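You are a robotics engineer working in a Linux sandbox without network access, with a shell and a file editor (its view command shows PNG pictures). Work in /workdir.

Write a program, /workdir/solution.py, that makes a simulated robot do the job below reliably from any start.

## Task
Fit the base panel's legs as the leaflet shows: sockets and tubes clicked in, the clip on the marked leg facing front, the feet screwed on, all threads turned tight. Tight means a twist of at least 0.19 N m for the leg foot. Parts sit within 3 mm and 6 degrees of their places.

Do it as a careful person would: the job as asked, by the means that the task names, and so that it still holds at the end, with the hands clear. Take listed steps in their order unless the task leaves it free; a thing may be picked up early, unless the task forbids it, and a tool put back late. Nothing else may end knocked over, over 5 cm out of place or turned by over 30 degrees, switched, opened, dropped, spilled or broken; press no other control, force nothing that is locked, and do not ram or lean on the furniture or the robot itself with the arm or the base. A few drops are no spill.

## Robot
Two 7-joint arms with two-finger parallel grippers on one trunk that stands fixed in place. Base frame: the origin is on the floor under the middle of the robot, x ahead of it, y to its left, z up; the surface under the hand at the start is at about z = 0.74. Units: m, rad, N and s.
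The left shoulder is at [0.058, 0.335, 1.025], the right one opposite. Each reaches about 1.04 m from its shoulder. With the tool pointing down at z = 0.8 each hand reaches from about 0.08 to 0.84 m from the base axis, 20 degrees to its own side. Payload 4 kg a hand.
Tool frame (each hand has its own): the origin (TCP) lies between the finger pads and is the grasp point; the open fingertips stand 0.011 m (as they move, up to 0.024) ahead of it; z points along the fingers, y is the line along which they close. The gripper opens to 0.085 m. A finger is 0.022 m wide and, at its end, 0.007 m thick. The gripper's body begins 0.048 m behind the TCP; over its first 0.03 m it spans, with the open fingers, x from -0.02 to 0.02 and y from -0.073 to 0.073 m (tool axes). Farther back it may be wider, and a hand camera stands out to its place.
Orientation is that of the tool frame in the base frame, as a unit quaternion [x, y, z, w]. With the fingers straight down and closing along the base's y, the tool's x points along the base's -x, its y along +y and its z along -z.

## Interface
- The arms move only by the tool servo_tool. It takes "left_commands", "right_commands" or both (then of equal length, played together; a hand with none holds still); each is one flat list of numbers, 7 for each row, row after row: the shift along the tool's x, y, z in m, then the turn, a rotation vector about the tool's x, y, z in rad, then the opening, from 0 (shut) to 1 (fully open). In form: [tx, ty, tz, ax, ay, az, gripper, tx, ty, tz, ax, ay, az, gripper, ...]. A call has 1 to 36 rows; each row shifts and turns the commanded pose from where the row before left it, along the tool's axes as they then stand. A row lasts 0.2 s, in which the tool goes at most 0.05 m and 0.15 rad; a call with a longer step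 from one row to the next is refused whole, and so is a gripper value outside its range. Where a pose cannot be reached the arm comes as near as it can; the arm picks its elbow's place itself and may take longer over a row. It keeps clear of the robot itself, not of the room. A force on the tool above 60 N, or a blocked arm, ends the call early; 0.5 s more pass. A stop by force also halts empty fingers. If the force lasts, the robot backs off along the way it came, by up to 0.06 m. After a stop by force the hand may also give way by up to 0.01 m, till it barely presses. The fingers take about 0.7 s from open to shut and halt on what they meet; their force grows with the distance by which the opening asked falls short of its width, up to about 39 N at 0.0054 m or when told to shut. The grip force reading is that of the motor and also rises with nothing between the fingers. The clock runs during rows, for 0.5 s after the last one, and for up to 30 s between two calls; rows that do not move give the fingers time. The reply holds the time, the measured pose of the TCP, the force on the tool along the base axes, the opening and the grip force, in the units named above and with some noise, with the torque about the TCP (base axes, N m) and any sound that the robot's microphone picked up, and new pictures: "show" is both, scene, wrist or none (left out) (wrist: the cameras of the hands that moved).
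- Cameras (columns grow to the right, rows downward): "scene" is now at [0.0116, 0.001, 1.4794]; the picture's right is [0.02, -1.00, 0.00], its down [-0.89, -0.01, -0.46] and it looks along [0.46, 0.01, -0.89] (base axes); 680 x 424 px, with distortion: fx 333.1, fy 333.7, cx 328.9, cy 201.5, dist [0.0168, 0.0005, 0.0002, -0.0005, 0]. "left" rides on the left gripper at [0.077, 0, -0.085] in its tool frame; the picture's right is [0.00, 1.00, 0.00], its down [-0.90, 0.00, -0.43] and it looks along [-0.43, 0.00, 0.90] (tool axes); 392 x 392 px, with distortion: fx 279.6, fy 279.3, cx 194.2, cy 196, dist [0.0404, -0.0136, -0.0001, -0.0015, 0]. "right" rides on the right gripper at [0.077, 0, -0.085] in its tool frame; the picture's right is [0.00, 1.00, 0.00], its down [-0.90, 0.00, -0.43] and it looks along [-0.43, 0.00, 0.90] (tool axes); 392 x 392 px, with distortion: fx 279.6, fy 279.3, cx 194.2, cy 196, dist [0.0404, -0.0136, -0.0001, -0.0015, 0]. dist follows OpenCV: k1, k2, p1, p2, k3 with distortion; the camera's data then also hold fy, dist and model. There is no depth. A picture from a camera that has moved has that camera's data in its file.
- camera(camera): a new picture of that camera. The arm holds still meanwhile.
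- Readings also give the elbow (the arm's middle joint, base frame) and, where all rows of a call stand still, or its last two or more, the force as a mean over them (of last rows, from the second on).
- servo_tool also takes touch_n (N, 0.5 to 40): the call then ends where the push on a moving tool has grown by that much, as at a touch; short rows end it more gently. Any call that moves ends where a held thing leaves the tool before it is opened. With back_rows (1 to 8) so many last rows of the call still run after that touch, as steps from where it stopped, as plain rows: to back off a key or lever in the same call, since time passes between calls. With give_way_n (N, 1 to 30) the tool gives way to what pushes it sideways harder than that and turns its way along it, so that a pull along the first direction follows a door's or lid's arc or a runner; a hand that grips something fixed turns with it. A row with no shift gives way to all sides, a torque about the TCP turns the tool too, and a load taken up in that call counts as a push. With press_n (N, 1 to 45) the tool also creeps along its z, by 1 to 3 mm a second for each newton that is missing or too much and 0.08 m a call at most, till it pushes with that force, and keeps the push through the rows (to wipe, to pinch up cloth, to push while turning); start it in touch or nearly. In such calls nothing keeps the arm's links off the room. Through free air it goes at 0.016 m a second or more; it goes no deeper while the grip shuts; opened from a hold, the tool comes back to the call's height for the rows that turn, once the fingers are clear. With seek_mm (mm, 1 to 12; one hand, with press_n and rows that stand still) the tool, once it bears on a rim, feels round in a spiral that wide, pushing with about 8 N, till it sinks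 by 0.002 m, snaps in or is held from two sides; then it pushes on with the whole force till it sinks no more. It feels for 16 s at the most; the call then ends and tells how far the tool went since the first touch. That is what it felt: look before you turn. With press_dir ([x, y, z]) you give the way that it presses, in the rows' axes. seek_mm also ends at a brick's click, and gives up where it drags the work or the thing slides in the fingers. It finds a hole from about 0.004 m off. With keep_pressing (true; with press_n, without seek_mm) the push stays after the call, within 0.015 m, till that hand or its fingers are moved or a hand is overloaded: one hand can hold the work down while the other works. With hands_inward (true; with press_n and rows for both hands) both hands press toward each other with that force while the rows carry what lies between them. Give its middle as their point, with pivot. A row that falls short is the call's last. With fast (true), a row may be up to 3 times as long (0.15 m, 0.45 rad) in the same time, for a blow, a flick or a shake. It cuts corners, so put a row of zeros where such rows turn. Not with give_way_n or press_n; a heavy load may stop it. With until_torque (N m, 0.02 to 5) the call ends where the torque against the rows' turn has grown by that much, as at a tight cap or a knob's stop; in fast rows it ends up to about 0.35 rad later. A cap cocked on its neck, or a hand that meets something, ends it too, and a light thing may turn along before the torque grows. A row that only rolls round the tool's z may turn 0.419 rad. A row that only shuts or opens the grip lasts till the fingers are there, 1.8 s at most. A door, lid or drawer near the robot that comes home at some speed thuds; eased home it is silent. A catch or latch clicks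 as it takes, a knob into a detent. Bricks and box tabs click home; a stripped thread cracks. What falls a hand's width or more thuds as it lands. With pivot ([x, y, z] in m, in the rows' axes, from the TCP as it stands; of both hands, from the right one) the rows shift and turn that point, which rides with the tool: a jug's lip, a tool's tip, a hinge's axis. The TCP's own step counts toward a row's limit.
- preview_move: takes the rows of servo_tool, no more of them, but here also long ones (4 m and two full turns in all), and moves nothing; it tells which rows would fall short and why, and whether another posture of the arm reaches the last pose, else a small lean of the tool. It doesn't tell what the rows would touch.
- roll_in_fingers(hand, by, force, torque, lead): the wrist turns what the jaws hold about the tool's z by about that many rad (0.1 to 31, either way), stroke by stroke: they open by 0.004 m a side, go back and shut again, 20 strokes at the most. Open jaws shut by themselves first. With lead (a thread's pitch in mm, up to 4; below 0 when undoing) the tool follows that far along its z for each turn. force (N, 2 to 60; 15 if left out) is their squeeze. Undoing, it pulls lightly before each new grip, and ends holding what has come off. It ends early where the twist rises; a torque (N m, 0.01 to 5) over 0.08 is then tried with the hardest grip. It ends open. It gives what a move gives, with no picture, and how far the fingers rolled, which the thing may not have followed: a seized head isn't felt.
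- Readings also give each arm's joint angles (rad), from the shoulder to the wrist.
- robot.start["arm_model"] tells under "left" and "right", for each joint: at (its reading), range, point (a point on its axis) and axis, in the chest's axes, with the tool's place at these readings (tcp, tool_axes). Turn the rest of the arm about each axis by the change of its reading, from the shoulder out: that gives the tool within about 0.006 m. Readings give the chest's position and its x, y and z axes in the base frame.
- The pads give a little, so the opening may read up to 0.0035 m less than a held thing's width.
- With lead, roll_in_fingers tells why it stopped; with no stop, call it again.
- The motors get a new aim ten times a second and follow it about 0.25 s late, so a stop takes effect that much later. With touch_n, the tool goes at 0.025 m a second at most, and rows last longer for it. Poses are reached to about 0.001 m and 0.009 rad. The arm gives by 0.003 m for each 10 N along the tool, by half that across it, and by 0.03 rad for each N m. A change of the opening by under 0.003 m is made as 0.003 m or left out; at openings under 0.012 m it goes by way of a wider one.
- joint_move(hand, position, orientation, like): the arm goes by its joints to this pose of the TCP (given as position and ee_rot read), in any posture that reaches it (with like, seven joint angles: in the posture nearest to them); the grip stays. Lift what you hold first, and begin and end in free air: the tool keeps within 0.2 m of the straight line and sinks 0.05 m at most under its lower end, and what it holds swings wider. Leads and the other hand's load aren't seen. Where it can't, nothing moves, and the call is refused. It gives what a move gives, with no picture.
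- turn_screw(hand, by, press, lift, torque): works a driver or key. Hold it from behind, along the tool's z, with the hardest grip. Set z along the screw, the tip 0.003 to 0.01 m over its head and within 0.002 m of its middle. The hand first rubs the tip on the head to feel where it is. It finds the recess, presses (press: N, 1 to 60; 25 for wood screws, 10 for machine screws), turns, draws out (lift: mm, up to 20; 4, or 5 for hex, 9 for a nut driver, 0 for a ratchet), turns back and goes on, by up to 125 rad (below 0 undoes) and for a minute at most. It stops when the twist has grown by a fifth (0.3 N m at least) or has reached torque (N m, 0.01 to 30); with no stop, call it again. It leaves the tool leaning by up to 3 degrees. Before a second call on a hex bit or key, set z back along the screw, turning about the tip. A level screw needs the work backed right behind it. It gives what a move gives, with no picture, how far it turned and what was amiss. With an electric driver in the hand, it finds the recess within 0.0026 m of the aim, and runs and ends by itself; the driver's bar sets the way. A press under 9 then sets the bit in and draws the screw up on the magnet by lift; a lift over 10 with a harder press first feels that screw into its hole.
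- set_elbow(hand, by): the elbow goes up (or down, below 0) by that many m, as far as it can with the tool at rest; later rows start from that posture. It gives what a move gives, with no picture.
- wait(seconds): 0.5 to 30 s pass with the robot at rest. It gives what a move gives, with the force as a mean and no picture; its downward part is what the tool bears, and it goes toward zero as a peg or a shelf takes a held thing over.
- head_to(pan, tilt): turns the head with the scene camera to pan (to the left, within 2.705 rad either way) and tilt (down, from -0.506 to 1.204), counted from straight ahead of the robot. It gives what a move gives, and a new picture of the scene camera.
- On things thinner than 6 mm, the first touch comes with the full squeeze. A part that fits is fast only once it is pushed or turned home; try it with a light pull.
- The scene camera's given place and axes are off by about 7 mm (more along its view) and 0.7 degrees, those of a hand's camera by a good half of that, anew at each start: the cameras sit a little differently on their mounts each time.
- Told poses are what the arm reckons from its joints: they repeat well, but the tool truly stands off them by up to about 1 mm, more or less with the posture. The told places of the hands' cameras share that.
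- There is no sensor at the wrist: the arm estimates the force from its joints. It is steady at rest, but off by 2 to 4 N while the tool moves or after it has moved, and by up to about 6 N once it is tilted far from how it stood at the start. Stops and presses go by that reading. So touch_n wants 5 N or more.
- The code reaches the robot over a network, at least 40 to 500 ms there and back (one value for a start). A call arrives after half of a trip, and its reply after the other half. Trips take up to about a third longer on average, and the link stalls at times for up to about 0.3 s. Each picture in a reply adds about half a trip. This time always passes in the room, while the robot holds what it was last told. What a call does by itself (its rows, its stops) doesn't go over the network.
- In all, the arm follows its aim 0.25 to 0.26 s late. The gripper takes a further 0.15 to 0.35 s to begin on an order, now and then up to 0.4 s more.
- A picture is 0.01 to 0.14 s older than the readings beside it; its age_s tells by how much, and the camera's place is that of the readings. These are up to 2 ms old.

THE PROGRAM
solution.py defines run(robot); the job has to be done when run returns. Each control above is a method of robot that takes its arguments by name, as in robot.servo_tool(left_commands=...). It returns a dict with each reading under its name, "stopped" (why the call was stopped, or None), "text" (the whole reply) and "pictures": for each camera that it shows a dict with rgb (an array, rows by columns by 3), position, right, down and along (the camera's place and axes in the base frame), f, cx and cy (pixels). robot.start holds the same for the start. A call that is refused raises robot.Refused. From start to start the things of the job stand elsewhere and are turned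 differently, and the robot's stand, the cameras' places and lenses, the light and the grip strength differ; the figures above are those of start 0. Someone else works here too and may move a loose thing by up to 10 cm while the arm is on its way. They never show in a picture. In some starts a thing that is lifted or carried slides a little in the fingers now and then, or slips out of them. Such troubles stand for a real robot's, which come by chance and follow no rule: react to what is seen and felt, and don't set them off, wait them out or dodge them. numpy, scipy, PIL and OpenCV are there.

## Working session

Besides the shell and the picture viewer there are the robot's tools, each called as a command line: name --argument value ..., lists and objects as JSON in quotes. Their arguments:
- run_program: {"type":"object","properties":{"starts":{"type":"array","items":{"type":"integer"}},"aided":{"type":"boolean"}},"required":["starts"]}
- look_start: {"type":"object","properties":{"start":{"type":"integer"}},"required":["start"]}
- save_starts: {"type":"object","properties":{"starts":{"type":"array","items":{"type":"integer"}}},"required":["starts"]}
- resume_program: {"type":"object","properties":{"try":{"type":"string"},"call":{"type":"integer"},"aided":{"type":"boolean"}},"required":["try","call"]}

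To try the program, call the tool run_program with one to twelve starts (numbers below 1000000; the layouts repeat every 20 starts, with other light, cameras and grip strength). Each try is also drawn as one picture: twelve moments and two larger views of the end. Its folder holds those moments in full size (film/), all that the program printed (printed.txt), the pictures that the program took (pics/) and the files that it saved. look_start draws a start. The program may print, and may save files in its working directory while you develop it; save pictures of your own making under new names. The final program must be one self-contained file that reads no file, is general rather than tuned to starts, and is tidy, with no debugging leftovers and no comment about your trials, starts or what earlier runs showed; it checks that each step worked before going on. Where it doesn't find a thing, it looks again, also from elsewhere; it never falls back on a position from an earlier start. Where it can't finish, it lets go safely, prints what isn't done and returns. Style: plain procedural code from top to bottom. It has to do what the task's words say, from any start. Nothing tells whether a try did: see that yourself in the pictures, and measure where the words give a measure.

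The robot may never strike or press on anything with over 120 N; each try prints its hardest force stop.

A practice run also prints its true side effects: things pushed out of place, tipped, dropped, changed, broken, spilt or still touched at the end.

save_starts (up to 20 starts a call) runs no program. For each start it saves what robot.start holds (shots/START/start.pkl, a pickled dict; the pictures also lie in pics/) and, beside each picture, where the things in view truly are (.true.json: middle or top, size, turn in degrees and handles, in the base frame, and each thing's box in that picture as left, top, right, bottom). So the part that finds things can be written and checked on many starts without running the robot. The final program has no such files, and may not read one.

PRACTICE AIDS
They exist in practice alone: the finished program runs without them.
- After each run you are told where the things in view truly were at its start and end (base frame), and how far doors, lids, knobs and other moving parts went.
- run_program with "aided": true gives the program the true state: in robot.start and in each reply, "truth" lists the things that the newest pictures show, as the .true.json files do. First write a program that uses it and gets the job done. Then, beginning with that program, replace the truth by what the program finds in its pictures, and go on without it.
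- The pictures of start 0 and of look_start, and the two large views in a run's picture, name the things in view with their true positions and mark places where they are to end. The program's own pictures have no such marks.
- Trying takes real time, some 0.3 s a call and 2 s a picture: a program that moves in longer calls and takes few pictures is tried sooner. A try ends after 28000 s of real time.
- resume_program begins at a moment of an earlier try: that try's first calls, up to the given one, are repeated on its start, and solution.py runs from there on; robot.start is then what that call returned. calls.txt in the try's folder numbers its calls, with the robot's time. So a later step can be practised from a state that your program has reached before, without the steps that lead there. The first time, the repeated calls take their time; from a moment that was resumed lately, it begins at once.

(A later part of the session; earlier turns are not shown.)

run_program --starts '[114,115,116,117,118,119,120,121,122,123]'

```text
start 114: the program ran to its end; ended at 1504 s after 598 calls; force stops 0; side effects: none; picture: runs/036_start114/film.png
truly, at the start (base frame, m): unit base panel middle [0.406, -0.08, 0.749], turned -93.0 degrees; leg clip middle [0.606, 0.335, 0.751], turned 42.0 degrees; leg socket middle [0.337, 0.32, 0.761], turned -103.0 degrees; leg tube middle [0.642, 0.163, 0.756], turned -95.0 degrees; leg foot middle [0.305, -0.361, 0.767], turned -82.0 degrees; leg socket middle [0.317, 0.238, 0.761], turned -103.0 degrees; leg tube middle [0.566, -0.308, 0.79], turned -99.0 degrees; leg foot middle [0.297, -0.519, 0.759], turned -144.0 degrees; leg socket middle [0.419, 0.301, 0.761], turned -103.0 degrees; leg tube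 middle [0.585, 0.202, 0.79], turned -80.0 degrees; leg foot middle [0.513, -0.386, 0.764], turned -111.0 degrees; leg socket middle [0.4, 0.218, 0.761], turned -103.0 degrees; leg tube middle [0.499, -0.308, 0.79], turned -104.0 degrees; leg foot middle [0.52, -0.529, 0.764], turned 158.0 degrees; leaflet middle [0.726, -0.194, 0.873], turned -93.0 degrees; socket board middle [0.368, 0.269, 0.746], turned -103.0 degrees
truly, at the end (base frame, m): unit base panel middle [0.407, -0.081, 0.749], turned -93.0 degrees; leg clip middle [0.606, 0.335, 0.751], turned 42.0 degrees; leg socket middle [0.49, -0.221, 0.767], turned -93.0 degrees; leg tube middle [0.504, 0.049, 0.813], turned 11.0 degrees; leg foot middle [0.305, -0.361, 0.767], turned -82.0 degrees; leg socket middle [0.31, -0.211, 0.767], turned -93.0 degrees; leg tube middle [0.49, -0.221, 0.813], turned -92.0 degrees; leg foot middle [0.297, -0.519, 0.759], turned -144.0 degrees; leg socket middle [0.504, 0.049, 0.767], turned -93.0 degrees; leg tube middle [0.393, 0.125, 0.757], turned 80.0 degrees; leg foot middle [0.513, -0.386, 0.764], turned -111.0 degrees; leg socket middle [0.325, 0.059, 0.767], turned 87.0 degrees; leg tube middle [0.325, 0.059, 0.813], turned 158.0 degrees; leg foot middle [0.52, -0.529, 0.764], turned 158.0 degrees; foot board middle [0.353, -0.397, 0.752], turned -82.0 degrees
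Setback: the socket has slipped out of the fingers.
Setback: the tube has not clicked in.
Setback: the tube is not on its leg.
Setback: the tube is not where it was.
Setback: no tube is in sight and in reach.
Setback: no tube is in sight and in reach.
Setback: no tube is in sight and in reach.
Setback: no tube is in sight and in reach.
Setback: no tube is in sight and in reach.
Setback: no tube is in sight and in reach.
Setback: no tube is in sight and in reach.
Setback: no tube is in sight and in reach.
Setback: no tube is in sight and in reach.
Setback: no tube is in sight and in reach.
Not fitted: 1 x tube, 1 x clip, 4 x foot.

start 115: the program ran to its end; ended at 1496 s after 581 calls; force stops 0; side effects: none; picture: runs/036_start115/film.png
truly, at the start (base frame, m): unit base panel middle [0.448, -0.008, 0.749], turned 0.0 degrees; leg clip middle [0.495, 0.372, 0.751], turned -106.0 degrees; leg socket middle [0.289, 0.292, 0.761], turned -81.0 degrees; leg tube middle [0.542, 0.198, 0.756], turned 1.0 degrees; leg foot middle [0.455, -0.523, 0.764], turned -34.0 degrees; leg socket middle [0.302, 0.208, 0.761], turned -81.0 degrees; leg tube middle [0.562, -0.222, 0.756], turned -147.0 degrees; leg foot middle [0.341, -0.383, 0.767], turned -70.0 degrees; leg socket middle [0.373, 0.305, 0.761], turned -81.0 degrees; leg tube middle [0.643, 0.197, 0.79], turned -67.0 degrees; leg foot middle [0.392, -0.274, 0.767], turned -70.0 degrees; leg socket middle [0.386, 0.221, 0.761], turned -81.0 degrees; leg tube middle [0.57, -0.45, 0.756], turned 151.0 degrees; leg foot middle [0.314, -0.494, 0.764], turned -173.0 degrees; foot board middle [0.366, -0.328, 0.752], turned -70.0 degrees; socket board middle [0.337, 0.257, 0.746], turned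 -81.0 degrees
truly, at the end (base frame, m): unit base panel middle [0.45, -0.008, 0.749], turned 0.0 degrees; leg clip middle [0.314, -0.106, 0.797], turned -1.0 degrees; leg socket middle [0.584, -0.099, 0.767], turned 180.0 degrees; leg tube middle [0.314, -0.097, 0.813], turned 22.0 degrees; leg foot middle [0.316, 0.083, 0.865], turned -39.0 degrees; leg socket middle [0.586, 0.081, 0.767], turned 0.0 degrees; leg tube middle [0.584, -0.099, 0.813], turned -75.0 degrees; leg foot middle [0.586, 0.081, 0.865], turned -9.0 degrees; leg socket middle [0.314, -0.097, 0.767], turned 180.0 degrees; leg tube middle [0.316, 0.083, 0.813], turned 21.0 degrees; leg foot middle [0.584, -0.099, 0.865], turned 105.0 degrees; leg socket middle [0.316, 0.083, 0.767], turned 179.0 degrees; leg tube middle [0.586, 0.081, 0.813], turned 68.0 degrees; leg foot middle [0.314, -0.097, 0.865], turned 22.0 degrees; foot board middle [0.366, -0.328, 0.752], turned -70.0 degrees
Setback: no tube is in sight and in reach.
All sockets, tubes, the clip and the feet are fitted.

start 116: the program ran to its end; ended at 1403 s after 525 calls; force stops 0; side effects: none; picture: runs/036_start116/film.png
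truly, at the start (base frame, m): unit base panel middle [0.422, -0.012, 0.749], turned -95.0 degrees; leg clip middle [0.575, 0.39, 0.751], turned 66.0 degrees; leg socket middle [0.335, 0.353, 0.761], turned -108.0 degrees; leg tube middle [0.525, 0.24, 0.79], turned -72.0 degrees; leg foot middle [0.282, -0.306, 0.767], turned -90.0 degrees; leg socket middle [0.309, 0.272, 0.761], turned -108.0 degrees; leg tube middle [0.612, -0.26, 0.79], turned -98.0 degrees; leg foot middle [0.282, -0.391, 0.767], turned -90.0 degrees; leg socket middle [0.416, 0.327, 0.761], turned -108.0 degrees; leg tube middle [0.563, 0.296, 0.79], turned -95.0 degrees; leg foot middle [0.633, -0.331, 0.764], turned 17.0 degrees; leg socket middle [0.39, 0.246, 0.761], turned -108.0 degrees; leg tube middle [0.522, -0.337, 0.756], turned -157.0 degrees; leg foot middle [0.532, -0.446, 0.764], turned 170.0 degrees; leaflet middle [0.773, 0.03, 0.873], turned -107.0 degrees; socket board middle [0.363, 0.3, 0.746], turned -108.0 degrees
truly, at the end (base frame, m): unit base panel middle [0.422, -0.012, 0.749], turned -95.0 degrees; leg clip middle [0.336, 0.131, 0.797], turned -96.0 degrees; leg socket middle [0.345, 0.13, 0.767], turned 85.0 degrees; leg tube middle [0.5, -0.155, 0.813], turned 117.0 degrees; leg foot middle [0.345, 0.13, 0.865], turned 25.0 degrees; leg socket middle [0.321, -0.138, 0.767], turned -95.0 degrees; leg tube middle [0.345, 0.13, 0.813], turned 14.0 degrees; leg foot middle [0.321, -0.138, 0.865], turned 142.0 degrees; leg socket middle [0.524, 0.114, 0.767], turned -95.0 degrees; leg tube middle [0.524, 0.114, 0.813], turned 171.0 degrees; leg foot middle [0.5, -0.155, 0.865], turned -16.0 degrees; leg socket middle [0.5, -0.155, 0.767], turned -95.0 degrees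; leg tube middle [0.321, -0.138, 0.813], turned 38.0 degrees; leg foot middle [0.524, 0.114, 0.865], turned 78.0 degrees; foot board middle [0.324, -0.348, 0.752], turned -90.0 degrees
Setback: the clip is not home.
All sockets, tubes, the clip and the feet are fitted.

start 117: the program ran to its end; ended at 1362 s after 501 calls; force stops 0; side effects: none; picture: runs/036_start117/film.png
truly, at the start (base frame, m): unit base panel middle [0.492, 0.037, 0.749], turned -90.0 degrees; leg clip middle [0.596, 0.395, 0.751], turned -52.0 degrees; leg socket middle [0.31, 0.392, 0.761], turned -93.0 degrees; leg tube middle [0.628, 0.292, 0.79], turned -71.0 degrees; leg foot middle [0.336, -0.22, 0.767], turned -92.0 degrees; leg socket middle [0.305, 0.307, 0.761], turned -93.0 degrees; leg tube middle [0.529, -0.198, 0.756], turned 149.0 degrees; leg foot middle [0.369, -0.43, 0.764], turned 106.0 degrees; leg socket middle [0.395, 0.387, 0.761], turned -93.0 degrees; leg tube middle [0.568, 0.304, 0.79], turned -68.0 degrees; leg foot middle [0.702, -0.276, 0.764], turned 148.0 degrees; leg socket middle [0.39, 0.302, 0.761], turned -93.0 degrees; leg tube middle [0.531, -0.254, 0.756], turned 133.0 degrees; leg foot middle [0.526, -0.359, 0.764], turned 60.0 degrees; foot board middle [0.377, -0.264, 0.752], turned -92.0 degrees; socket board middle [0.35, 0.347, 0.746], turned -93.0 degrees
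truly, at the end (base frame, m): unit base panel middle [0.492, 0.037, 0.749], turned -90.0 degrees; leg clip middle [0.393, 0.173, 0.797], turned -90.0 degrees; leg socket middle [0.582, -0.098, 0.767], turned -90.0 degrees; leg tube middle [0.403, 0.172, 0.813], turned 30.0 degrees; leg foot middle [0.583, 0.172, 0.865], turned -10.0 degrees; leg socket middle [0.403, 0.172, 0.767], turned 90.0 degrees; leg tube middle [0.402, -0.098, 0.813], turned -45.0 degrees; leg foot middle [0.402, -0.098, 0.865], turned -60.0 degrees; leg socket middle [0.402, -0.098, 0.767], turned 90.0 degrees; leg tube middle [0.583, 0.172, 0.813], turned -98.0 degrees; leg foot middle [0.582, -0.098, 0.865], turned -15.0 degrees; leg socket middle [0.583, 0.172, 0.767], turned -90.0 degrees; leg tube middle [0.582, -0.098, 0.813], turned -90.0 degrees; leg foot middle [0.403, 0.172, 0.865], turned 172.0 degrees; socket board middle [0.35, 0.347, 0.746], turned -93.0 degrees
Setback: the tube can't be gripped where it is.
Setback: the clip is not home.
All sockets, tubes, the clip and the feet are fitted.

start 118: the program ran to its end; ended at 1660 s after 599 calls; force stops 0; side effects: none; picture: runs/036_start118/film.png
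truly, at the start (base frame, m): unit base panel middle [0.458, -0.004, 0.749], turned -92.0 degrees; leg clip middle [0.566, 0.396, 0.751], turned -98.0 degrees; leg socket middle [0.359, 0.334, 0.761], turned -94.0 degrees; leg tube middle [0.539, 0.228, 0.79], turned -103.0 degrees; leg foot middle [0.324, -0.27, 0.767], turned -88.0 degrees; leg socket middle [0.353, 0.249, 0.761], turned -94.0 degrees; leg tube middle [0.572, -0.244, 0.756], turned 168.0 degrees; leg foot middle [0.348, -0.476, 0.764], turned 22.0 degrees; leg socket middle [0.444, 0.327, 0.761], turned -94.0 degrees; leg tube middle [0.562, 0.288, 0.79], turned -81.0 degrees; leg foot middle [0.731, -0.302, 0.764], turned -80.0 degrees; leg socket middle [0.438, 0.243, 0.761], turned -94.0 degrees; leg tube middle [0.566, -0.316, 0.756], turned 0.0 degrees; leg foot middle [0.572, -0.443, 0.764], turned -41.0 degrees; socket board middle [0.399, 0.288, 0.746], turned -94.0 degrees; foot board middle [0.368, -0.311, 0.752], turned -88.0 degrees
truly, at the end (base frame, m): unit base panel middle [0.46, -0.004, 0.749], turned -92.0 degrees; leg clip middle [0.365, 0.133, 0.797], turned -92.0 degrees; leg socket middle [0.374, 0.133, 0.767], turned 88.0 degrees; leg tube middle [0.374, 0.133, 0.813], turned 103.0 degrees; leg foot middle [0.554, 0.128, 0.865], turned -107.0 degrees; leg socket middle [0.365, -0.137, 0.767], turned -92.0 degrees; leg tube middle [0.554, 0.128, 0.813], turned 50.0 degrees; leg foot middle [0.365, -0.137, 0.865], turned -84.0 degrees; leg socket middle [0.545, -0.142, 0.767], turned -92.0 degrees; leg tube middle [0.365, -0.137, 0.813], turned 109.0 degrees; leg foot middle [0.545, -0.142, 0.865], turned -122.0 degrees; leg socket middle [0.554, 0.128, 0.767],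 turned 88.0 degrees; leg tube middle [0.545, -0.142, 0.813], turned -103.0 degrees; leg foot middle [0.374, 0.133, 0.865], turned -121.0 degrees
Setback: the fingers have missed the tube.
Setback: no clip is in sight and in reach.
All sockets, tubes, the clip and the feet are fitted.

start 119: the program ran to its end; ended at 1379 s after 494 calls; force stops 0; side effects: none; picture: runs/036_start119/film.png
truly, at the start (base frame, m): unit base panel middle [0.402, 0.084, 0.749], turned -80.0 degrees; leg clip middle [0.576, 0.481, 0.751], turned -119.0 degrees; leg socket middle [0.294, 0.451, 0.761], turned -88.0 degrees; leg tube middle [0.551, 0.326, 0.79], turned -78.0 degrees; leg foot middle [0.303, -0.177, 0.767], turned -90.0 degrees; leg socket middle [0.297, 0.366, 0.761], turned -88.0 degrees; leg tube middle [0.482, -0.163, 0.79], turned -81.0 degrees; leg foot middle [0.424, -0.364, 0.764], turned -35.0 degrees; leg socket middle [0.379, 0.454, 0.761], turned -88.0 degrees; leg tube middle [0.459, 0.395, 0.79], turned -125.0 degrees; leg foot middle [0.292, -0.398, 0.764], turned 155.0 degrees; leg socket middle [0.382, 0.369, 0.761], turned -88.0 degrees; leg tube middle [0.479, -0.254, 0.756], turned 130.0 degrees; leg foot middle [0.579, -0.28, 0.764], turned -118.0 degrees; leaflet middle [0.712, 0.015, 0.873], turned -94.0 degrees; foot board middle [0.345, -0.22, 0.752], turned -90.0 degrees
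truly, at the end (base frame, m): unit base panel middle [0.402, 0.085, 0.749], turned -80.0 degrees; leg clip middle [0.281, 0.201, 0.797], turned -81.0 degrees; leg socket middle [0.337, -0.064, 0.767], turned -80.0 degrees; leg tube middle [0.337, -0.064, 0.813], turned -156.0 degrees; leg foot middle [0.468, 0.233, 0.865], turned 32.0 degrees; leg socket middle [0.29, 0.202, 0.767], turned 100.0 degrees; leg tube middle [0.514, -0.033, 0.813], turned -122.0 degrees; leg foot middle [0.337, -0.064, 0.865], turned 123.0 degrees; leg socket middle [0.468, 0.233, 0.767], turned 100.0 degrees; leg tube middle [0.468, 0.233, 0.813], turned 159.0 degrees; leg foot middle [0.514, -0.033, 0.865], turned -79.0 degrees; leg socket middle [0.514, -0.033, 0.767], turned -80.0 degrees; leg tube middle [0.29, 0.202, 0.813], turned 61.0 degrees; leg foot middle [0.29, 0.202, 0.865], turned 9.0 degrees; socket board middle [0.338, 0.41, 0.746], turned -88.0 degrees
All sockets, tubes, the clip and the feet are fitted.

start 120: the program ran to its end; ended at 1569 s after 605 calls; force stops 0; side effects: none; picture: runs/036_start120/film.png
truly, at the start (base frame, m): unit base panel middle [0.384, 0.072, 0.749], turned -86.0 degrees; leg clip middle [0.533, 0.505, 0.751], turned -115.0 degrees; leg socket middle [0.301, 0.47, 0.761], turned -115.0 degrees; leg tube middle [0.549, 0.352, 0.79], turned -97.0 degrees; leg foot middle [0.303, -0.177, 0.767], turned -90.0 degrees; leg socket middle [0.265, 0.393, 0.761], turned -115.0 degrees; leg tube middle [0.49, -0.204, 0.756], turned -145.0 degrees; leg foot middle [0.37, -0.377, 0.764], turned -56.0 degrees; leg socket middle [0.378, 0.434, 0.761], turned -115.0 degrees; leg tube middle [0.503, 0.415, 0.756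], turned 176.0 degrees; leg foot middle [0.245, -0.331, 0.764], turned -104.0 degrees; leg socket middle [0.343, 0.357, 0.761], turned -115.0 degrees; leg tube middle [0.485, -0.346, 0.756], turned 102.0 degrees; leg foot middle [0.388, -0.262, 0.767], turned -90.0 degrees; foot board middle [0.345, -0.22, 0.752], turned -90.0 degrees; socket board middle [0.322, 0.414, 0.746], turned -115.0 degrees
truly, at the end (base frame, m): unit base panel middle [0.384, 0.071, 0.749], turned -86.0 degrees; leg clip middle [0.275, 0.199, 0.797], turned -85.0 degrees; leg socket middle [0.464, 0.213, 0.767], turned -86.0 degrees; leg tube middle [0.464, 0.213, 0.813], turned -149.0 degrees; leg foot middle [0.305, -0.07, 0.865], turned -48.0 degrees; leg socket middle [0.285, 0.199, 0.767], turned 94.0 degrees; leg tube middle [0.285, 0.199, 0.813], turned 40.0 degrees; leg foot middle [0.285, 0.199, 0.865], turned 130.0 degrees; leg socket middle [0.484, -0.057, 0.767], turned 94.0 degrees; leg tube middle [0.305, -0.07, 0.813], turned 128.0 degrees; leg foot middle [0.464, 0.213, 0.865], turned 20.0 degrees; leg socket middle [0.305, -0.07, 0.767], turned 94.0 degrees; leg tube middle [0.484, -0.057, 0.813], turned -123.0 degrees; leg foot middle [0.484, -0.057, 0.865], turned 146.0 degrees; socket board middle [0.322, 0.414, 0.746], turned -115.0 degrees
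Setback: the clip is not home.
All sockets, tubes, the clip and the feet are fitted.

start 121: the program ran to its end; ended at 1652 s after 550 calls; force stops 0; side effects: none; picture: runs/036_start121/film.png
truly, at the start (base frame, m): unit base panel middle [0.464, 0.072, 0.749], turned -86.0 degrees; leg clip middle [0.515, 0.351, 0.751], turned 90.0 degrees; leg socket middle [0.323, 0.438, 0.761], turned -81.0 degrees; leg tube middle [0.617, 0.309, 0.79], turned -117.0 degrees; leg foot middle [0.278, -0.216, 0.759], turned 88.0 degrees; leg socket middle [0.336, 0.354, 0.761], turned -81.0 degrees; leg tube middle [0.561, -0.216, 0.79], turned -100.0 degrees; leg foot middle [0.679, -0.276, 0.764], turned -77.0 degrees; leg socket middle [0.407, 0.451, 0.761], turned -81.0 degrees; leg tube middle [0.638, 0.378, 0.756], turned -15.0 degrees; leg foot middle [0.457, -0.355, 0.764], turned -31.0 degrees; leg socket middle [0.42, 0.367, 0.761], turned -81.0 degrees; leg tube middle [0.605, -0.302, 0.756], turned 31.0 degrees; leg foot middle [0.306, -0.375, 0.764], turned 12.0 degrees; foot board middle [0.395, -0.22, 0.752], turned -90.0 degrees; leaflet middle [0.796, 0.04, 0.873], turned -90.0 degrees
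truly, at the end (base frame, m): unit base panel middle [0.464, 0.071, 0.749], turned -86.0 degrees; leg clip middle [0.355, 0.199, 0.797], turned -86.0 degrees; leg socket middle [0.384, -0.07, 0.767], turned -86.0 degrees; leg tube middle [0.545, 0.212, 0.813], turned 3.0 degrees; leg foot middle [0.545, 0.212, 0.865], turned 148.0 degrees; leg socket middle [0.545, 0.212, 0.767], turned 94.0 degrees; leg tube middle [0.384, -0.07, 0.813], turned 24.0 degrees; leg foot middle [0.563, -0.057, 0.865], turned -175.0 degrees; leg socket middle [0.365, 0.2, 0.767], turned -86.0 degrees; leg tube middle [0.365, 0.2, 0.813], turned 123.0 degrees; leg foot middle [0.365, 0.2, 0.865], turned -108.0 degrees; leg socket middle [0.563, -0.057, 0.767], turned -86.0 degrees; leg tube middle [0.563, -0.057, 0.813], turned -92.0 degrees; leg foot middle [0.384, -0.07, 0.865], turned 132.0 degrees; socket board middle [0.371, 0.403, 0.746], turned -81.0 degrees
Setback: no clip is in sight and in reach.
All sockets, tubes, the clip and the feet are fitted.

start 122: the program ran to its end; ended at 1837 s after 651 calls; force stops 0; side effects: none; picture: runs/036_start122/film.png
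truly, at the start (base frame, m): unit base panel middle [0.426, 0.036, 0.749], turned -93.0 degrees; leg clip middle [0.555, 0.45, 0.751], turned -58.0 degrees; leg socket middle [0.273, 0.371, 0.761], turned -73.0 degrees; leg tube middle [0.576, 0.291, 0.79], turned -81.0 degrees; leg foot middle [0.263, -0.222, 0.767], turned -91.0 degrees; leg socket middle [0.298, 0.29, 0.761], turned -73.0 degrees; leg tube middle [0.502, -0.251, 0.79], turned -78.0 degrees; leg foot middle [0.299, -0.428, 0.764], turned -88.0 degrees; leg socket middle [0.354, 0.396, 0.761], turned -73.0 degrees; leg tube middle [0.46, 0.33, 0.756], turned 89.0 degrees; leg foot middle [0.348, -0.223, 0.767], turned -91.0 degrees; leg socket middle [0.379, 0.314, 0.761], turned -73.0 degrees; leg tube middle [0.618, -0.259, 0.756], turned -10.0 degrees; leg foot middle [0.496, -0.381, 0.764], turned -85.0 degrees; leaflet middle [0.715, 0.051, 0.873], turned -88.0 degrees; socket board middle [0.326, 0.343, 0.746], turned -73.0 degrees
truly, at the end (base frame, m): unit base panel middle [0.427, 0.035, 0.749], turned -93.0 degrees; leg clip middle [0.334, 0.175, 0.797], turned -92.0 degrees; leg socket middle [0.344, 0.175, 0.767], turned -93.0 degrees; leg tube middle [0.344, 0.175, 0.813], turned 30.0 degrees; leg foot middle [0.523, 0.166, 0.865], turned 177.0 degrees; leg socket middle [0.523, 0.166, 0.767], turned 87.0 degrees; leg tube middle [0.33, -0.095, 0.813], turned -36.0 degrees; leg foot middle [0.33, -0.095, 0.865], turned 87.0 degrees; leg socket middle [0.51, -0.104, 0.767], turned -93.0 degrees; leg tube middle [0.51, -0.104, 0.813], turned -135.0 degrees; leg foot middle [0.344, 0.175, 0.865], turned -47.0 degrees; leg socket middle [0.33, -0.095, 0.767], turned -93.0 degrees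; leg tube middle [0.523, 0.166, 0.813], turned 116.0 degrees; leg foot middle [0.51, -0.104, 0.865], turned -161.0 degrees; socket board middle [0.326, 0.343, 0.746], turned -73.0 degrees
Setback: the socket has slipped out of the fingers.
Setback: the socket has slipped out of the fingers.
Setback: the tube is not where it was.
All sockets, tubes, the clip and the feet are fitted.

start 123: the program ran to its end; ended at 1342 s after 495 calls; force stops 0; side effects: none; picture: runs/036_start123/film.png
truly, at the start (base frame, m): unit base panel middle [0.365, -0.087, 0.749], turned -87.0 degrees; leg clip middle [0.582, 0.33, 0.751], turned -89.0 degrees; leg socket middle [0.279, 0.264, 0.761], turned -71.0 degrees; leg tube middle [0.484, 0.177, 0.79], turned -75.0 degrees; leg foot middle [0.387, -0.549, 0.764], turned 145.0 degrees; leg socket middle [0.307, 0.183, 0.761], turned -71.0 degrees; leg tube middle [0.59, -0.257, 0.79], turned -123.0 degrees; leg foot middle [0.485, -0.44, 0.764], turned 80.0 degrees; leg socket middle [0.36, 0.291, 0.761], turned -71.0 degrees; leg tube middle [0.488, 0.247, 0.79], turned -82.0 degrees; leg foot middle [0.387, -0.328, 0.767], turned -90.0 degrees; leg socket middle [0.387, 0.211, 0.761], turned -71.0 degrees; leg tube middle [0.558, -0.338, 0.756], turned -2.0 degrees; leg foot middle [0.387, -0.413, 0.767], turned -90.0 degrees; leaflet middle [0.709, 0.025, 0.873], turned -105.0 degrees; foot board middle [0.345, -0.37, 0.752], turned -90.0 degrees
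truly, at the end (base frame, m): unit base panel middle [0.365, -0.087, 0.749], turned -87.0 degrees; leg clip middle [0.259, 0.043, 0.797], turned -88.0 degrees; leg socket middle [0.461, -0.217, 0.767], turned 93.0 degrees; leg tube middle [0.282, -0.226, 0.813], turned 134.0 degrees; leg foot middle [0.269, 0.044, 0.865], turned -87.0 degrees; leg socket middle [0.449, 0.053, 0.767], turned 93.0 degrees; leg tube middle [0.449, 0.053, 0.813], turned 5.0 degrees; leg foot middle [0.461, -0.217, 0.865], turned 78.0 degrees; leg socket middle [0.269, 0.044, 0.767], turned -87.0 degrees; leg tube middle [0.269, 0.044, 0.813], turned 35.0 degrees; leg foot middle [0.449, 0.053, 0.865], turned 23.0 degrees; leg socket middle [0.282, -0.226, 0.767], turned 93.0 degrees; leg tube middle [0.461, -0.217, 0.813], turned -80.0 degrees; leg foot middle [0.282, -0.226, 0.865], turned -19.0 degrees; foot board middle [0.345, -0.37, 0.752], turned -90.0 degrees
All sockets, tubes, the clip and the feet are fitted.
```

```bash
cd /workdir && md5sum solution.py && cp solution.py dev/solution_036.py && ls runs/036_start114 runs/036_start114/pics | grep -v json | tr '\n' ' ' | cut -c1-2600; echo; sed -n '225,275p' runs/036_start114/calls.txt | tr '\n' ';'
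```

```text
b25b30dbda633f4e28843e9e052cab37  solution.py
runs/036_start114: calls.txt film film.png pics printed.txt solution.py  runs/036_start114/pics: 000_left.png 000_right.png 000_scene.png 006_scene.png 007_scene.png 011_right.png 014_right.png 016_right.png 019_right.png 021_right.png 024_right.png 030_left.png 033_left.png 035_left.png 038_left.png 040_left.png 043_left.png 046_left.png 049_left.png 057_left.png 065_scene.png 070_left.png 074_left.png 076_left.png 079_left.png 082_left.png 084_left.png 092_left.png 094_left.png 105_left.png 108_left.png 110_left.png 118_left.png 120_left.png 129_left.png 132_left.png 134_left.png 141_left.png 144_left.png 153_left.png 155_left.png 158_left.png 165_left.png 177_right.png 180_right.png 182_right.png 185_right.png 187_right.png 190_right.png 197_right.png 205_right.png 208_right.png 210_right.png 213_right.png 215_right.png 217_right.png 225_right.png 232_right.png 235_right.png 242_right.png 244_right.png 252_right.png 254_right.png 263_right.png 267_right.png 270_right.png 272_right.png 274_right.png 280_left.png 283_left.png 285_left.png 288_left.png 290_left.png 294_left.png 302_left.png 304_left.png 311_left.png 322_left.png 324_left.png 326_left.png 334_left.png 337_left.png 345_left.png 347_left.png 355_left.png 357_left.png 372_scene.png 375_left.png 377_left.png 380_left.png 382_left.png 387_scene.png 390_right.png 393_right.png 395_right.png 397_right.png 399_right.png 403_right.png 405_right.png 407_right.png 412_left.png 415_left.png 417_left.png 420_left.png 422_left.png 424_left.png 426_left.png 428_left.png 430_left.png 432_left.png 437_right.png 439_right.png 441_right.png 444_right.png 446_right.png 448_right.png 450_right.png 452_right.png 460_right.png 462_right.png 471_right.png 473_right.png 477_scene.png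 480_left.png 483_left.png 485_left.png 487_left.png 489_left.png 492_left.png 499_left.png 501_left.png 508_left.png 518_left.png 522_scene.png 523_scene.png 526_left.png 529_left.png 531_left.png 533_left.png 535_left.png 537_left.png 539_left.png 541_left.png 543_left.png 545_left.png 551_right.png 553_right.png 555_right.png 557_right.png 559_right.png 561_right.png 565_scene.png 566_scene.png 567_scene.png 570_left.png 573_left.png 575_left.png 577_left.png 579_left.png 581_left.png 583_left.png 585_left.png 587_left.png 589_left.png 595_right.png 597_right.png 599_right.png 601_right.png 603_right.png 605_right.png 609_scene.png 610_scene.png 611_scene.png 614_left.png 617_left.png 619_left.png 621_left.png 623_left.png 625_left.png 627_left.png 629_left.png 631_left.png 633_left.png 638_right.png 641_right.png 643_right.png 645

225 517.9 s camera;226 526.5 s servo_tool;227 528.5 s servo_tool;228 528.6 s camera;229 536.5 s servo_tool;230 537.9 s servo_tool;231 538.0 s camera;232 542.1 s servo_tool;233 542.2 s camera;234 546.5 s servo_tool;235 546.6 s camera;236 555.5 s servo_tool;237 559.2 s joint_move;238 561.6 s joint_move;239 569.7 s servo_tool;240 569.8 s camera;241 577.7 s servo_tool;242 579.1 s servo_tool;243 579.2 s camera;244 583.5 s servo_tool;245 583.6 s camera;246 588.0 s servo_tool;247 588.0 s camera;248 604.6 s servo_tool;249 604.7 s camera;250 613.0 s servo_tool;251 615.3 s servo_tool;252 617.1 s servo_tool;253 617.2 s camera;254 619.1 s servo_tool;255 620.5 s servo_tool;256 621.4 s servo_tool;257 623.6 s servo_tool;258 625.6 s servo_tool;259 627.4 s servo_tool;260 627.4 s camera;261 633.9 s servo_tool;262 634.0 s camera;263 636.3 s servo_tool;264 637.3 s servo_tool;265 640.3 s servo_tool;266 641.5 s servo_tool;267 642.9 s servo_tool;268 647.7 s servo_tool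;269 647.8 s camera;270 649.6 s servo_tool;271 650.8 s servo_tool;272 651.8 s servo_tool;273 654.0 s servo_tool;274 655.7 s servo_tool;275 658.3 s servo_tool;
```

View /workdir/runs/036_start114/film.png

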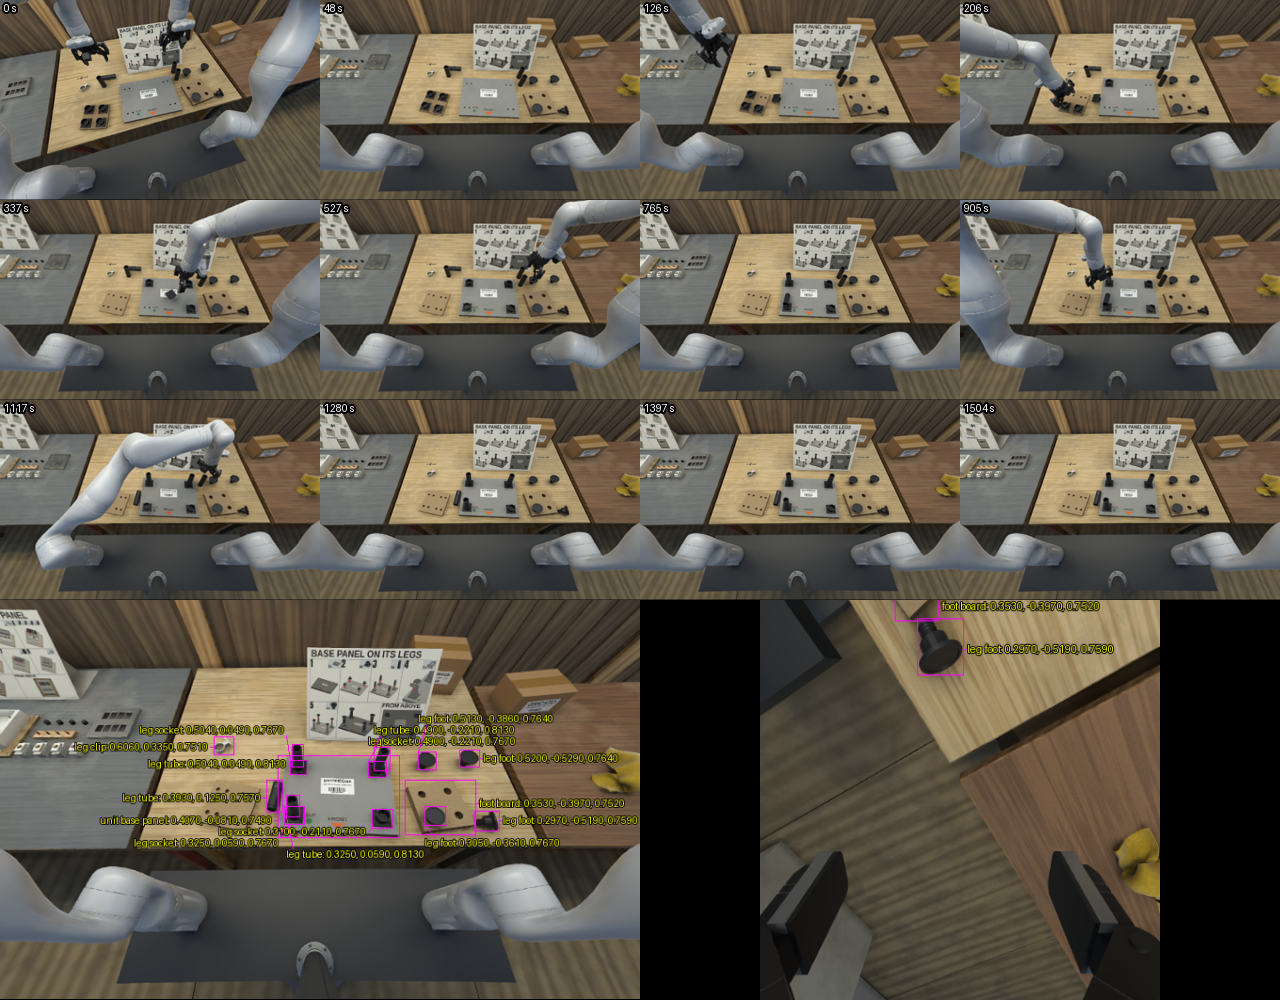

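```bash
cd /workdir; md5sum solution.py; wc -l solution.py src/*.py; ls -d */ | head -50; ls runs 2>/dev/null | tail -15; ls tries 2>/dev/null | tail -15
```

```text
b25b30dbda633f4e28843e9e052cab37  solution.py
  2008 solution.py
   108 src/a_base.py
    79 src/b_shapes.py
   213 src/c_vision.py
    63 src/d_panel.py
   317 src/e_find.py
   170 src/f_reach.py
   173 src/g_plan.py
   134 src/h_move.py
   289 src/i_look.py
   353 src/j_act.py
   103 src/z_run.py
  4010 total
dev/
pics/
runs/
shots/
src/
src_bak1/
src_bak2/
src_bak3/
src_bak4/
start0/
v/
035_start67
035_start68
035_start71
035_start72
035_start73
036_start114
036_start115
036_start116
036_start117
036_start118
036_start119
036_start120
036_start121
036_start122
036_start123
```

```bash
cd /workdir; cat src/g_plan.py; cat src/z_run.py
```

```text
# ---------------------------------------------------------------- choosing grasps

# Where the pads take a part: the point between them in the part's frame, how far behind the fingertips
# it lies, the part's width there, the turns of the grasp round its axis in degrees, and a cost.
# A makeshift hold serves to move the part, but not to fit it.
MAKESHIFT = 3
ANY_TURN, SQUARE_TURNS = range(0, 360, 15), range(0, 360, 90)
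HOLDS = {
    "socket": [((0, 0, 0.0185), 0.012, 0.042, SQUARE_TURNS, 0), ((0, 0, 0.022), 0.012, 0.042, SQUARE_TURNS, 0.2),
               ((0, 0, 0.02), 0.006, 0.042, SQUARE_TURNS, 0.6), ((0, 0, 0.002), 0.01, 0.056, SQUARE_TURNS, MAKESHIFT)],
    "tube": [((0, 0, 0.064), 0.019, 0.033, ANY_TURN, 0), ((0, 0, 0.078), 0.019, 0.033, ANY_TURN, 0.1),
             ((0, 0, 0.064), 0.007, 0.033, ANY_TURN, 0.3), ((0, 0, 0.048), 0.007, 0.033, ANY_TURN, 0.6),
             ((0, 0, 0.08), 0.007, 0.033, ANY_TURN, 0.6), ((0, 0, 0.022), 0.007, 0.032, ANY_TURN, MAKESHIFT)],
    "clip": [((0, -0.0097, 0.014), 0.009, 0.0605, (0, 180), 0),
             ((0, -0.0097, 0.005), 0.009, 0.0605, (0, 180), MAKESHIFT),
             ((0, 0, 0.013), 0.009, 0.0412, (90, 270), MAKESHIFT),
             ((0, -0.038, 0.005), 0.008, 0.044, (90, 270), MAKESHIFT + 2)],
    "foot": [((0, 0, 0.0455), 0.016, 0.058, ANY_TURN, 0), ((0, 0, 0.0455), 0.009, 0.058, ANY_TURN, 0.3),
             ((0, 0, 0.028), 0.007, 0.035, ANY_TURN, MAKESHIFT)],
}
SPARE_OPENING = 0.014
MOUTH_HEIGHT = {"socket": 0.01, "tube": 0.023, "clip": 0.077, "foot": 0.022}
CLIP_DROP = 0.016
HOVER = 0.025
APPROACH = 0.07
AWKWARD, DETOUR = 4.5, 2.0
TIPS_UPRIGHT = 1.12  # the tilt up to which a flat part that is set on its edge falls back on its base


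def upright_roll(part):
    """The part's pose, with a round part rolled about its axis so that its y axis lies level."""
    pose = part["pose"]
    if part["kind"] in ("tube", "foot") and 0.05 < tilt(pose) < np.pi - 0.05:
        return pose @ spin(np.arctan2(pose[2, 1], pose[2, 0]))
    return pose


def grasps(part, hands, others, spare=SPARE_OPENING):
    """Ways to take the part: the hand, the part's pose in the tool's frame, its width there and a cost.

    Where there is no room for the fingers, they come less widely opened.
    """
    pose, things, found = upright_roll(part), obstacles(others), []
    for point, depth, width, turns, cost in HOLDS[part["kind"]]:
        rolls, leans, _ = np.radians(block(turns, range(-180, 180, 6), (0,))).T
        tools = pose @ shift(*point) @ spin(rolls) @ frame(DOWN) @ pitch(-leans) @ shift(z=depth - fingertip(width))
        tools = tools[(tools[:, 2, 2] < -0.45) & (np.abs(tools[:, 2, 1]) < 0.25 + 0.2 * (part["kind"] == "socket"))]
        for hand in hands:
            costs = cost + np.maximum(strain(hand, tools), strain(hand, shift(z=APPROACH) @ tools))
            ways, costs = tools[np.isfinite(costs)], costs[np.isfinite(costs)]
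            if not len(ways):
                continue
            balls = hand_balls(width + spare)
            descent = np.array([shift(z=rise) @ ways for rise in (0, 0.015, 0.03, 0.05, APPROACH)])
            costs += burden(clearance(balls, descent, things[1:]).min(axis=0), 0.012, 0.002)
            costs += 0.2 * burden(np.minimum(clearance(balls, descent, part_obstacles(part)).min(axis=0),
                                             clearance(hand_balls(width), ways, things[:1])), 0.003, 0.0015)
            costs += slant(ways) ** 2 + 4 * np.abs(ways[:, 2, 1])
            found += [dict(hand=hand, tool=way, grip=inv(way) @ pose, width=width, spare=spare, cost=total,
                           fits=cost < MAKESHIFT) for way, total in zip(ways, costs) if np.isfinite(total)]
    if not found and spare == SPARE_OPENING:
        return grasps(part, hands, others, spare / 2)
    return sorted(found, key=lambda grasp: grasp["cost"])


def placing_costs(hand, tools, width, rise, things):
    """The cost of bringing the tool down to each of these poses from that far above, and of letting go there."""
    costs = np.maximum(strain(hand, tools), strain(hand, shift(z=rise) @ tools))
    ok = np.isfinite(costs)
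    if ok.any():
        descent = np.array([shift(z=share * rise) @ tools[ok] for share in (0, 0.5, 1)])
        costs[ok] += burden(clearance(hand_balls(width + SPARE_OPENING), descent, things).min(axis=0), 0.02, 0.004)
    return costs


def fittings(kind, leg, grasp):
    """The turns of the part about its leg in which this grasp can fit it, with their costs."""
    turns = np.radians(np.arange(0, 360, {"socket": 180, "clip": 360}.get(kind, 15)))
    seats = seat(kind, leg) @ shift(z=CLIP_DROP * (kind == "clip")) @ spin(turns)
    tools = seats @ inv(grasp["grip"])
    things = obstacles([part for part in known_parts() if part.get("leg") != leg])[2:]
    costs = placing_costs(grasp["hand"], tools, grasp["width"], MOUTH_HEIGHT[kind] + HOVER, things)
    body = hand_balls(grasp["width"])
    costs += burden(clearance(body[body[:, 2] < -0.05], tools, [panel_box()]), 0.02, 0.008)
    eyes = apply(tools, [LENS])[:, 0]
    beyond = seats[:, :3, 3] + unit((seats[:, :3, 3] - eyes) * (1, 1, 0)) * 0.07
    costs += 0.4 * np.array([not covers(panel_box(), point) for point in beyond])
    return turns, costs + 3 * slant(tools) ** 2


def free_spots(hand, others):
    """Level places with room around them, on the table or on the panel, the handiest first."""
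    spots = block(np.arange(0.28, 0.7, 0.03), np.arange(-0.48, 0.49, 0.03), (0,))
    spots[:, 2] = [supports(spot)[0] for spot in spots]
    rings = np.vstack([disc(radius, 0.01)[::2] for radius in (0.01, 0.04, 0.07)])
    free = clearance(np.c_[rings, np.full(len(rings), 0.006)], frame(pos=spots), obstacles(others)) > 0.002
    level = [all(covers(state["top"], edge) and covers(panel_box(), edge) == covers(panel_box(), spot)
                 for edge in spot + disc(0.07, 0)[::6]) for spot in spots]
    spots = spots[free & level]
    if not len(spots):
        raise Setback("there is no free place on the table")
    return spots[np.argsort(norm(spots[:, :2] - (0.42, 0.2 * SIDE[hand]), axis=1))][:40:4]


def regrasp_costs(kind, grasp, poses, things):
    """The cost of taking the part up again from each of these poses, with the hand leaning halfway toward its axis."""
    fingers = -unit(1.1 * UP + poses[:, :3, 2] - 0.16 * poses[:, :3, 1])
    across = unit(np.cross((poses @ inv(grasp["grip"]))[:, :3, 1], fingers))
    points = apply(poses, [HOLDS[kind][0][0]])[:, 0]
    tools = frame(np.stack([across, np.cross(fingers, across), fingers], axis=-1), points)
    return np.minimum(*(placing_costs(grasp["hand"], way, grasp["width"], APPROACH, things)
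                        + burden((apply(way, [LENS])[:, 0] - points)[:, 2], 0.03, 0.005)
                        for way in (tools, tools @ spin(np.pi))))


def restings(kind, grasp, spots, others):
    """The poses in which this grasp can put the part down, with costs that favour an easy next grasp.

    As a last resort the part is set on an edge, as upright as may be, and tips over when it is let go.
    Where the fingers reach below it, it falls a little.
    """
    rests = [settle(kind, rot, np.zeros(3), 0)
             for rot in (frame(DOWN) @ pitch(np.radians((-60, 0, 60))) @ grasp["grip"])[:, :3, :3]]
    rests = [(rest, 2 * MAKESHIFT + 20 * (tilt(rest) > TIPS_UPRIGHT) + 8 * np.sin(tilt(rest))) for rest in rests]
    for roll, lean, _, _ in RESTS[kind]:
        rest = settle(kind, Rotation.from_euler("xy", (roll, lean), degrees=True).as_matrix(), np.zeros(3), 0)
        rolled = rest @ spin(np.radians(np.arange(0, 360, {"socket": 180, "clip": 360}.get(kind, 5))))
        tools = rolled @ inv(grasp["grip"])
        best = np.argmin(tools[:, 2, 2] + 3 * np.abs(tools[:, 2, 1]))
        if tools[best, 2, 2] < -0.4:
            rests.append((rolled[best], 0))
    balls, turns, poses, costs = hand_balls(grasp["width"]), spin(np.radians(np.arange(0, 360, 30))), [], []
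    for rest, cost in rests:
        fall = max(0.002 - (apply(rest @ inv(grasp["grip"]), balls[:, :3])[:, 2] - balls[:, 3]).min(), 0)
        poses += [shift(*spot + fall * UP) @ turned @ rest for spot in spots for turned in turns]
        costs += [cost + 2 * tilt(rest) + 400 * fall] * (len(spots) * len(turns))
    poses, things = np.array(poses), obstacles(others)[2:]
    tools = poses @ inv(grasp["grip"])
    costs = np.array(costs) + slant(tools) ** 2 + placing_costs(grasp["hand"], tools, grasp["width"], APPROACH, things)
    costs += burden(clearance(balls, tools, [panel_box()]), 0.002, 0.001)
    return poses, costs + np.minimum(regrasp_costs(kind, grasp, poses, things), 3)


def choose_grasp(part, legs, hands, near=None):
    """The cheapest grasp with which the part can go straight to one of these legs, or None.

    Where there is none, or only an awkward one, the grasp is for putting the part down in a better way, and
    has no leg. A grasp near a given tool pose is preferred, and one near a grasp that has failed is avoided.
    """
    kind, others = part["kind"], [other for other in known_parts() if other is not part]
    options = grasps(part, hands, others)
    for grasp in options:
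        grasp["cost"] += 0.6 * (grasp["hand"] != state["hand"])
        grasp["cost"] += 0 if near is None else np.dot((20, 2), apart(near, grasp["tool"]))
        grasp["cost"] += 1.5 * sum(np.dot((30, 1.5), apart(failed, grasp["tool"])) < 1 for failed in state["failed"])
    options.sort(key=lambda grasp: grasp["cost"])
    best = dict(total=np.inf)
    for grasp in options:
        lean = slant(grasp["grip"])
        if grasp["fits"] and lean < 1.65 and grasp["cost"] + 3 * lean ** 2 < best["total"]:
            for leg in legs:
                total = grasp["cost"] + fittings(kind, leg, grasp)[1].min()
                best = dict(grasp, leg=leg, total=total) if total < best["total"] else best
    if best["total"] > AWKWARD:
        spots, tried = {hand: free_spots(hand, others) for hand in hands}, set()
        hopes = [DETOUR + grasp["cost"] + min(slant(grasp["grip"]) ** 2, np.pi) for grasp in options]
        for hope, grasp in sorted(zip(hopes, options), key=lambda pair: pair[0]):
            way = (grasp["hand"], *grasp["grip"][:3, 2:].round(3).ravel())
            if hope < best["total"] and way not in tried and len(tried) < 150:
                tried.add(way)
                total = DETOUR + grasp["cost"] + restings(kind, grasp, spots[grasp["hand"]], others)[1].min()
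                best = dict(grasp, leg=None, total=total) if total < best["total"] else best
    return best if np.isfinite(best["total"]) else None
# ---------------------------------------------------------------- the job

def make_room(kind):
    """Moves a loose part aside that lies close to one of this kind, so that the fingers get at that."""
    pairs = [(spacing(other, part), other)
             for part in loose_parts(kind) for other in state["loose"] if other is not part]
    for distance, part in sorted(pairs, key=lambda pair: pair[0]):
        grasp = choose_grasp(part, [], list(SIDE)) if distance < 0.09 else None
        if grasp is not None:
            take(part, [], grasp)
            put_down()
            return
    raise Setback(f"no {kind} is in sight and in reach")


def fit_next(kind):
    """Takes one more part of this kind to a leg; those that lie awkwardly go first, while there is a choice of legs."""
    examine_new(kind)
    legs = open_legs(kind)
    plans = [(choose_grasp(part, legs, list(SIDE)), part) for part in loose_parts(kind)]
    plans = [(grasp["total"] - 6 * (grasp["leg"] is not None and tilt(part["pose"]) > 0.5), grasp, part)
             for grasp, part in plans if grasp is not None]
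    if not plans:
        make_room(kind)
        return
    _, grasp, part = min(plans, key=lambda plan: plan[0])
    state["failed"].append(grasp["tool"])
    take(part, legs, grasp)
    state["failed"].pop()
    bring_to_leg(legs)


def back_off():
    """Gets the working hand clear after a setback; a part that stands on its leg is left there."""
    if state["hand"]:
        if state["held"] and state["pending"]:
            let_go()
        elif not state["held"] and state["opening"] == 0:
            set_grip(0.065)
        lift(APPROACH if state["aim"][2, 3] < SAFE_HEIGHT - APPROACH else 0)


def empty_hand():
    if state["held"]:
        use_hand(state["held"]["hand"])
        put_down()


def undone():
    """The kinds of the parts that are not yet fast, in the leaflet's order."""
    return [kind for kind in COUNT for _ in range(unfitted(kind) + (kind in (state["pending"] or ())))]


def work():
    """Fits one part after another; after a setback it looks the table over and goes on from what it sees.

    The work on the feet may turn the clip, so that is looked at once more at the end.
    """
    setbacks, upset = 0, False
    for _ in range(100):
        kind = (undone() or ["clip"])[0]
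        try:
            if upset:
                back_off()
            if state["marked"] is None:
                first_survey()
            elif upset:
                survey(kind, thorough=setbacks % 3 == 2)
                empty_hand()
            upset = False
            if not undone():
                check_clip(0.07)
                return
            if state["pending"] is None:
                fit_next(kind)
            if state["pending"] is not None:
                make_fast(*state["pending"])
                setbacks = 0
        except Setback as setback:
            print(f"Setback: {setback}.")
            setbacks, upset = setbacks + 1, True
            if setbacks > 9:
                return


def run(robot):
    state.update(robot=robot, reading=dict(robot.start), chest=np.array(robot.start["chest position"]), table=0.74,
                 mounts={}, casts={}, panel=None, top=None, marked=None, furniture=[], boards=[], loose=[],
                 fitted={}, pending=None, failed=[], hand=None, held=None, opening=FULL_OPENING, clicked=False)
    for hand in SIDE:
        state["hand"] = hand
        state["aim"] = tool_pose()
        slide(shift(-0.08, 0, SAFE_HEIGHT - state["aim"][2, 3]) @ state["aim"])
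        swing_to(PARKED)
    state["hand"] = None

    work()

    for step in (back_off, empty_hand, park):
        with suppress(Setback):
            step()
    missing = ", ".join(f"{undone().count(kind)} x {kind}" for kind in COUNT if kind in undone())
    print(f"Not fitted: {missing}." if missing else "All sockets, tubes, the clip and the feet are fitted.")
```

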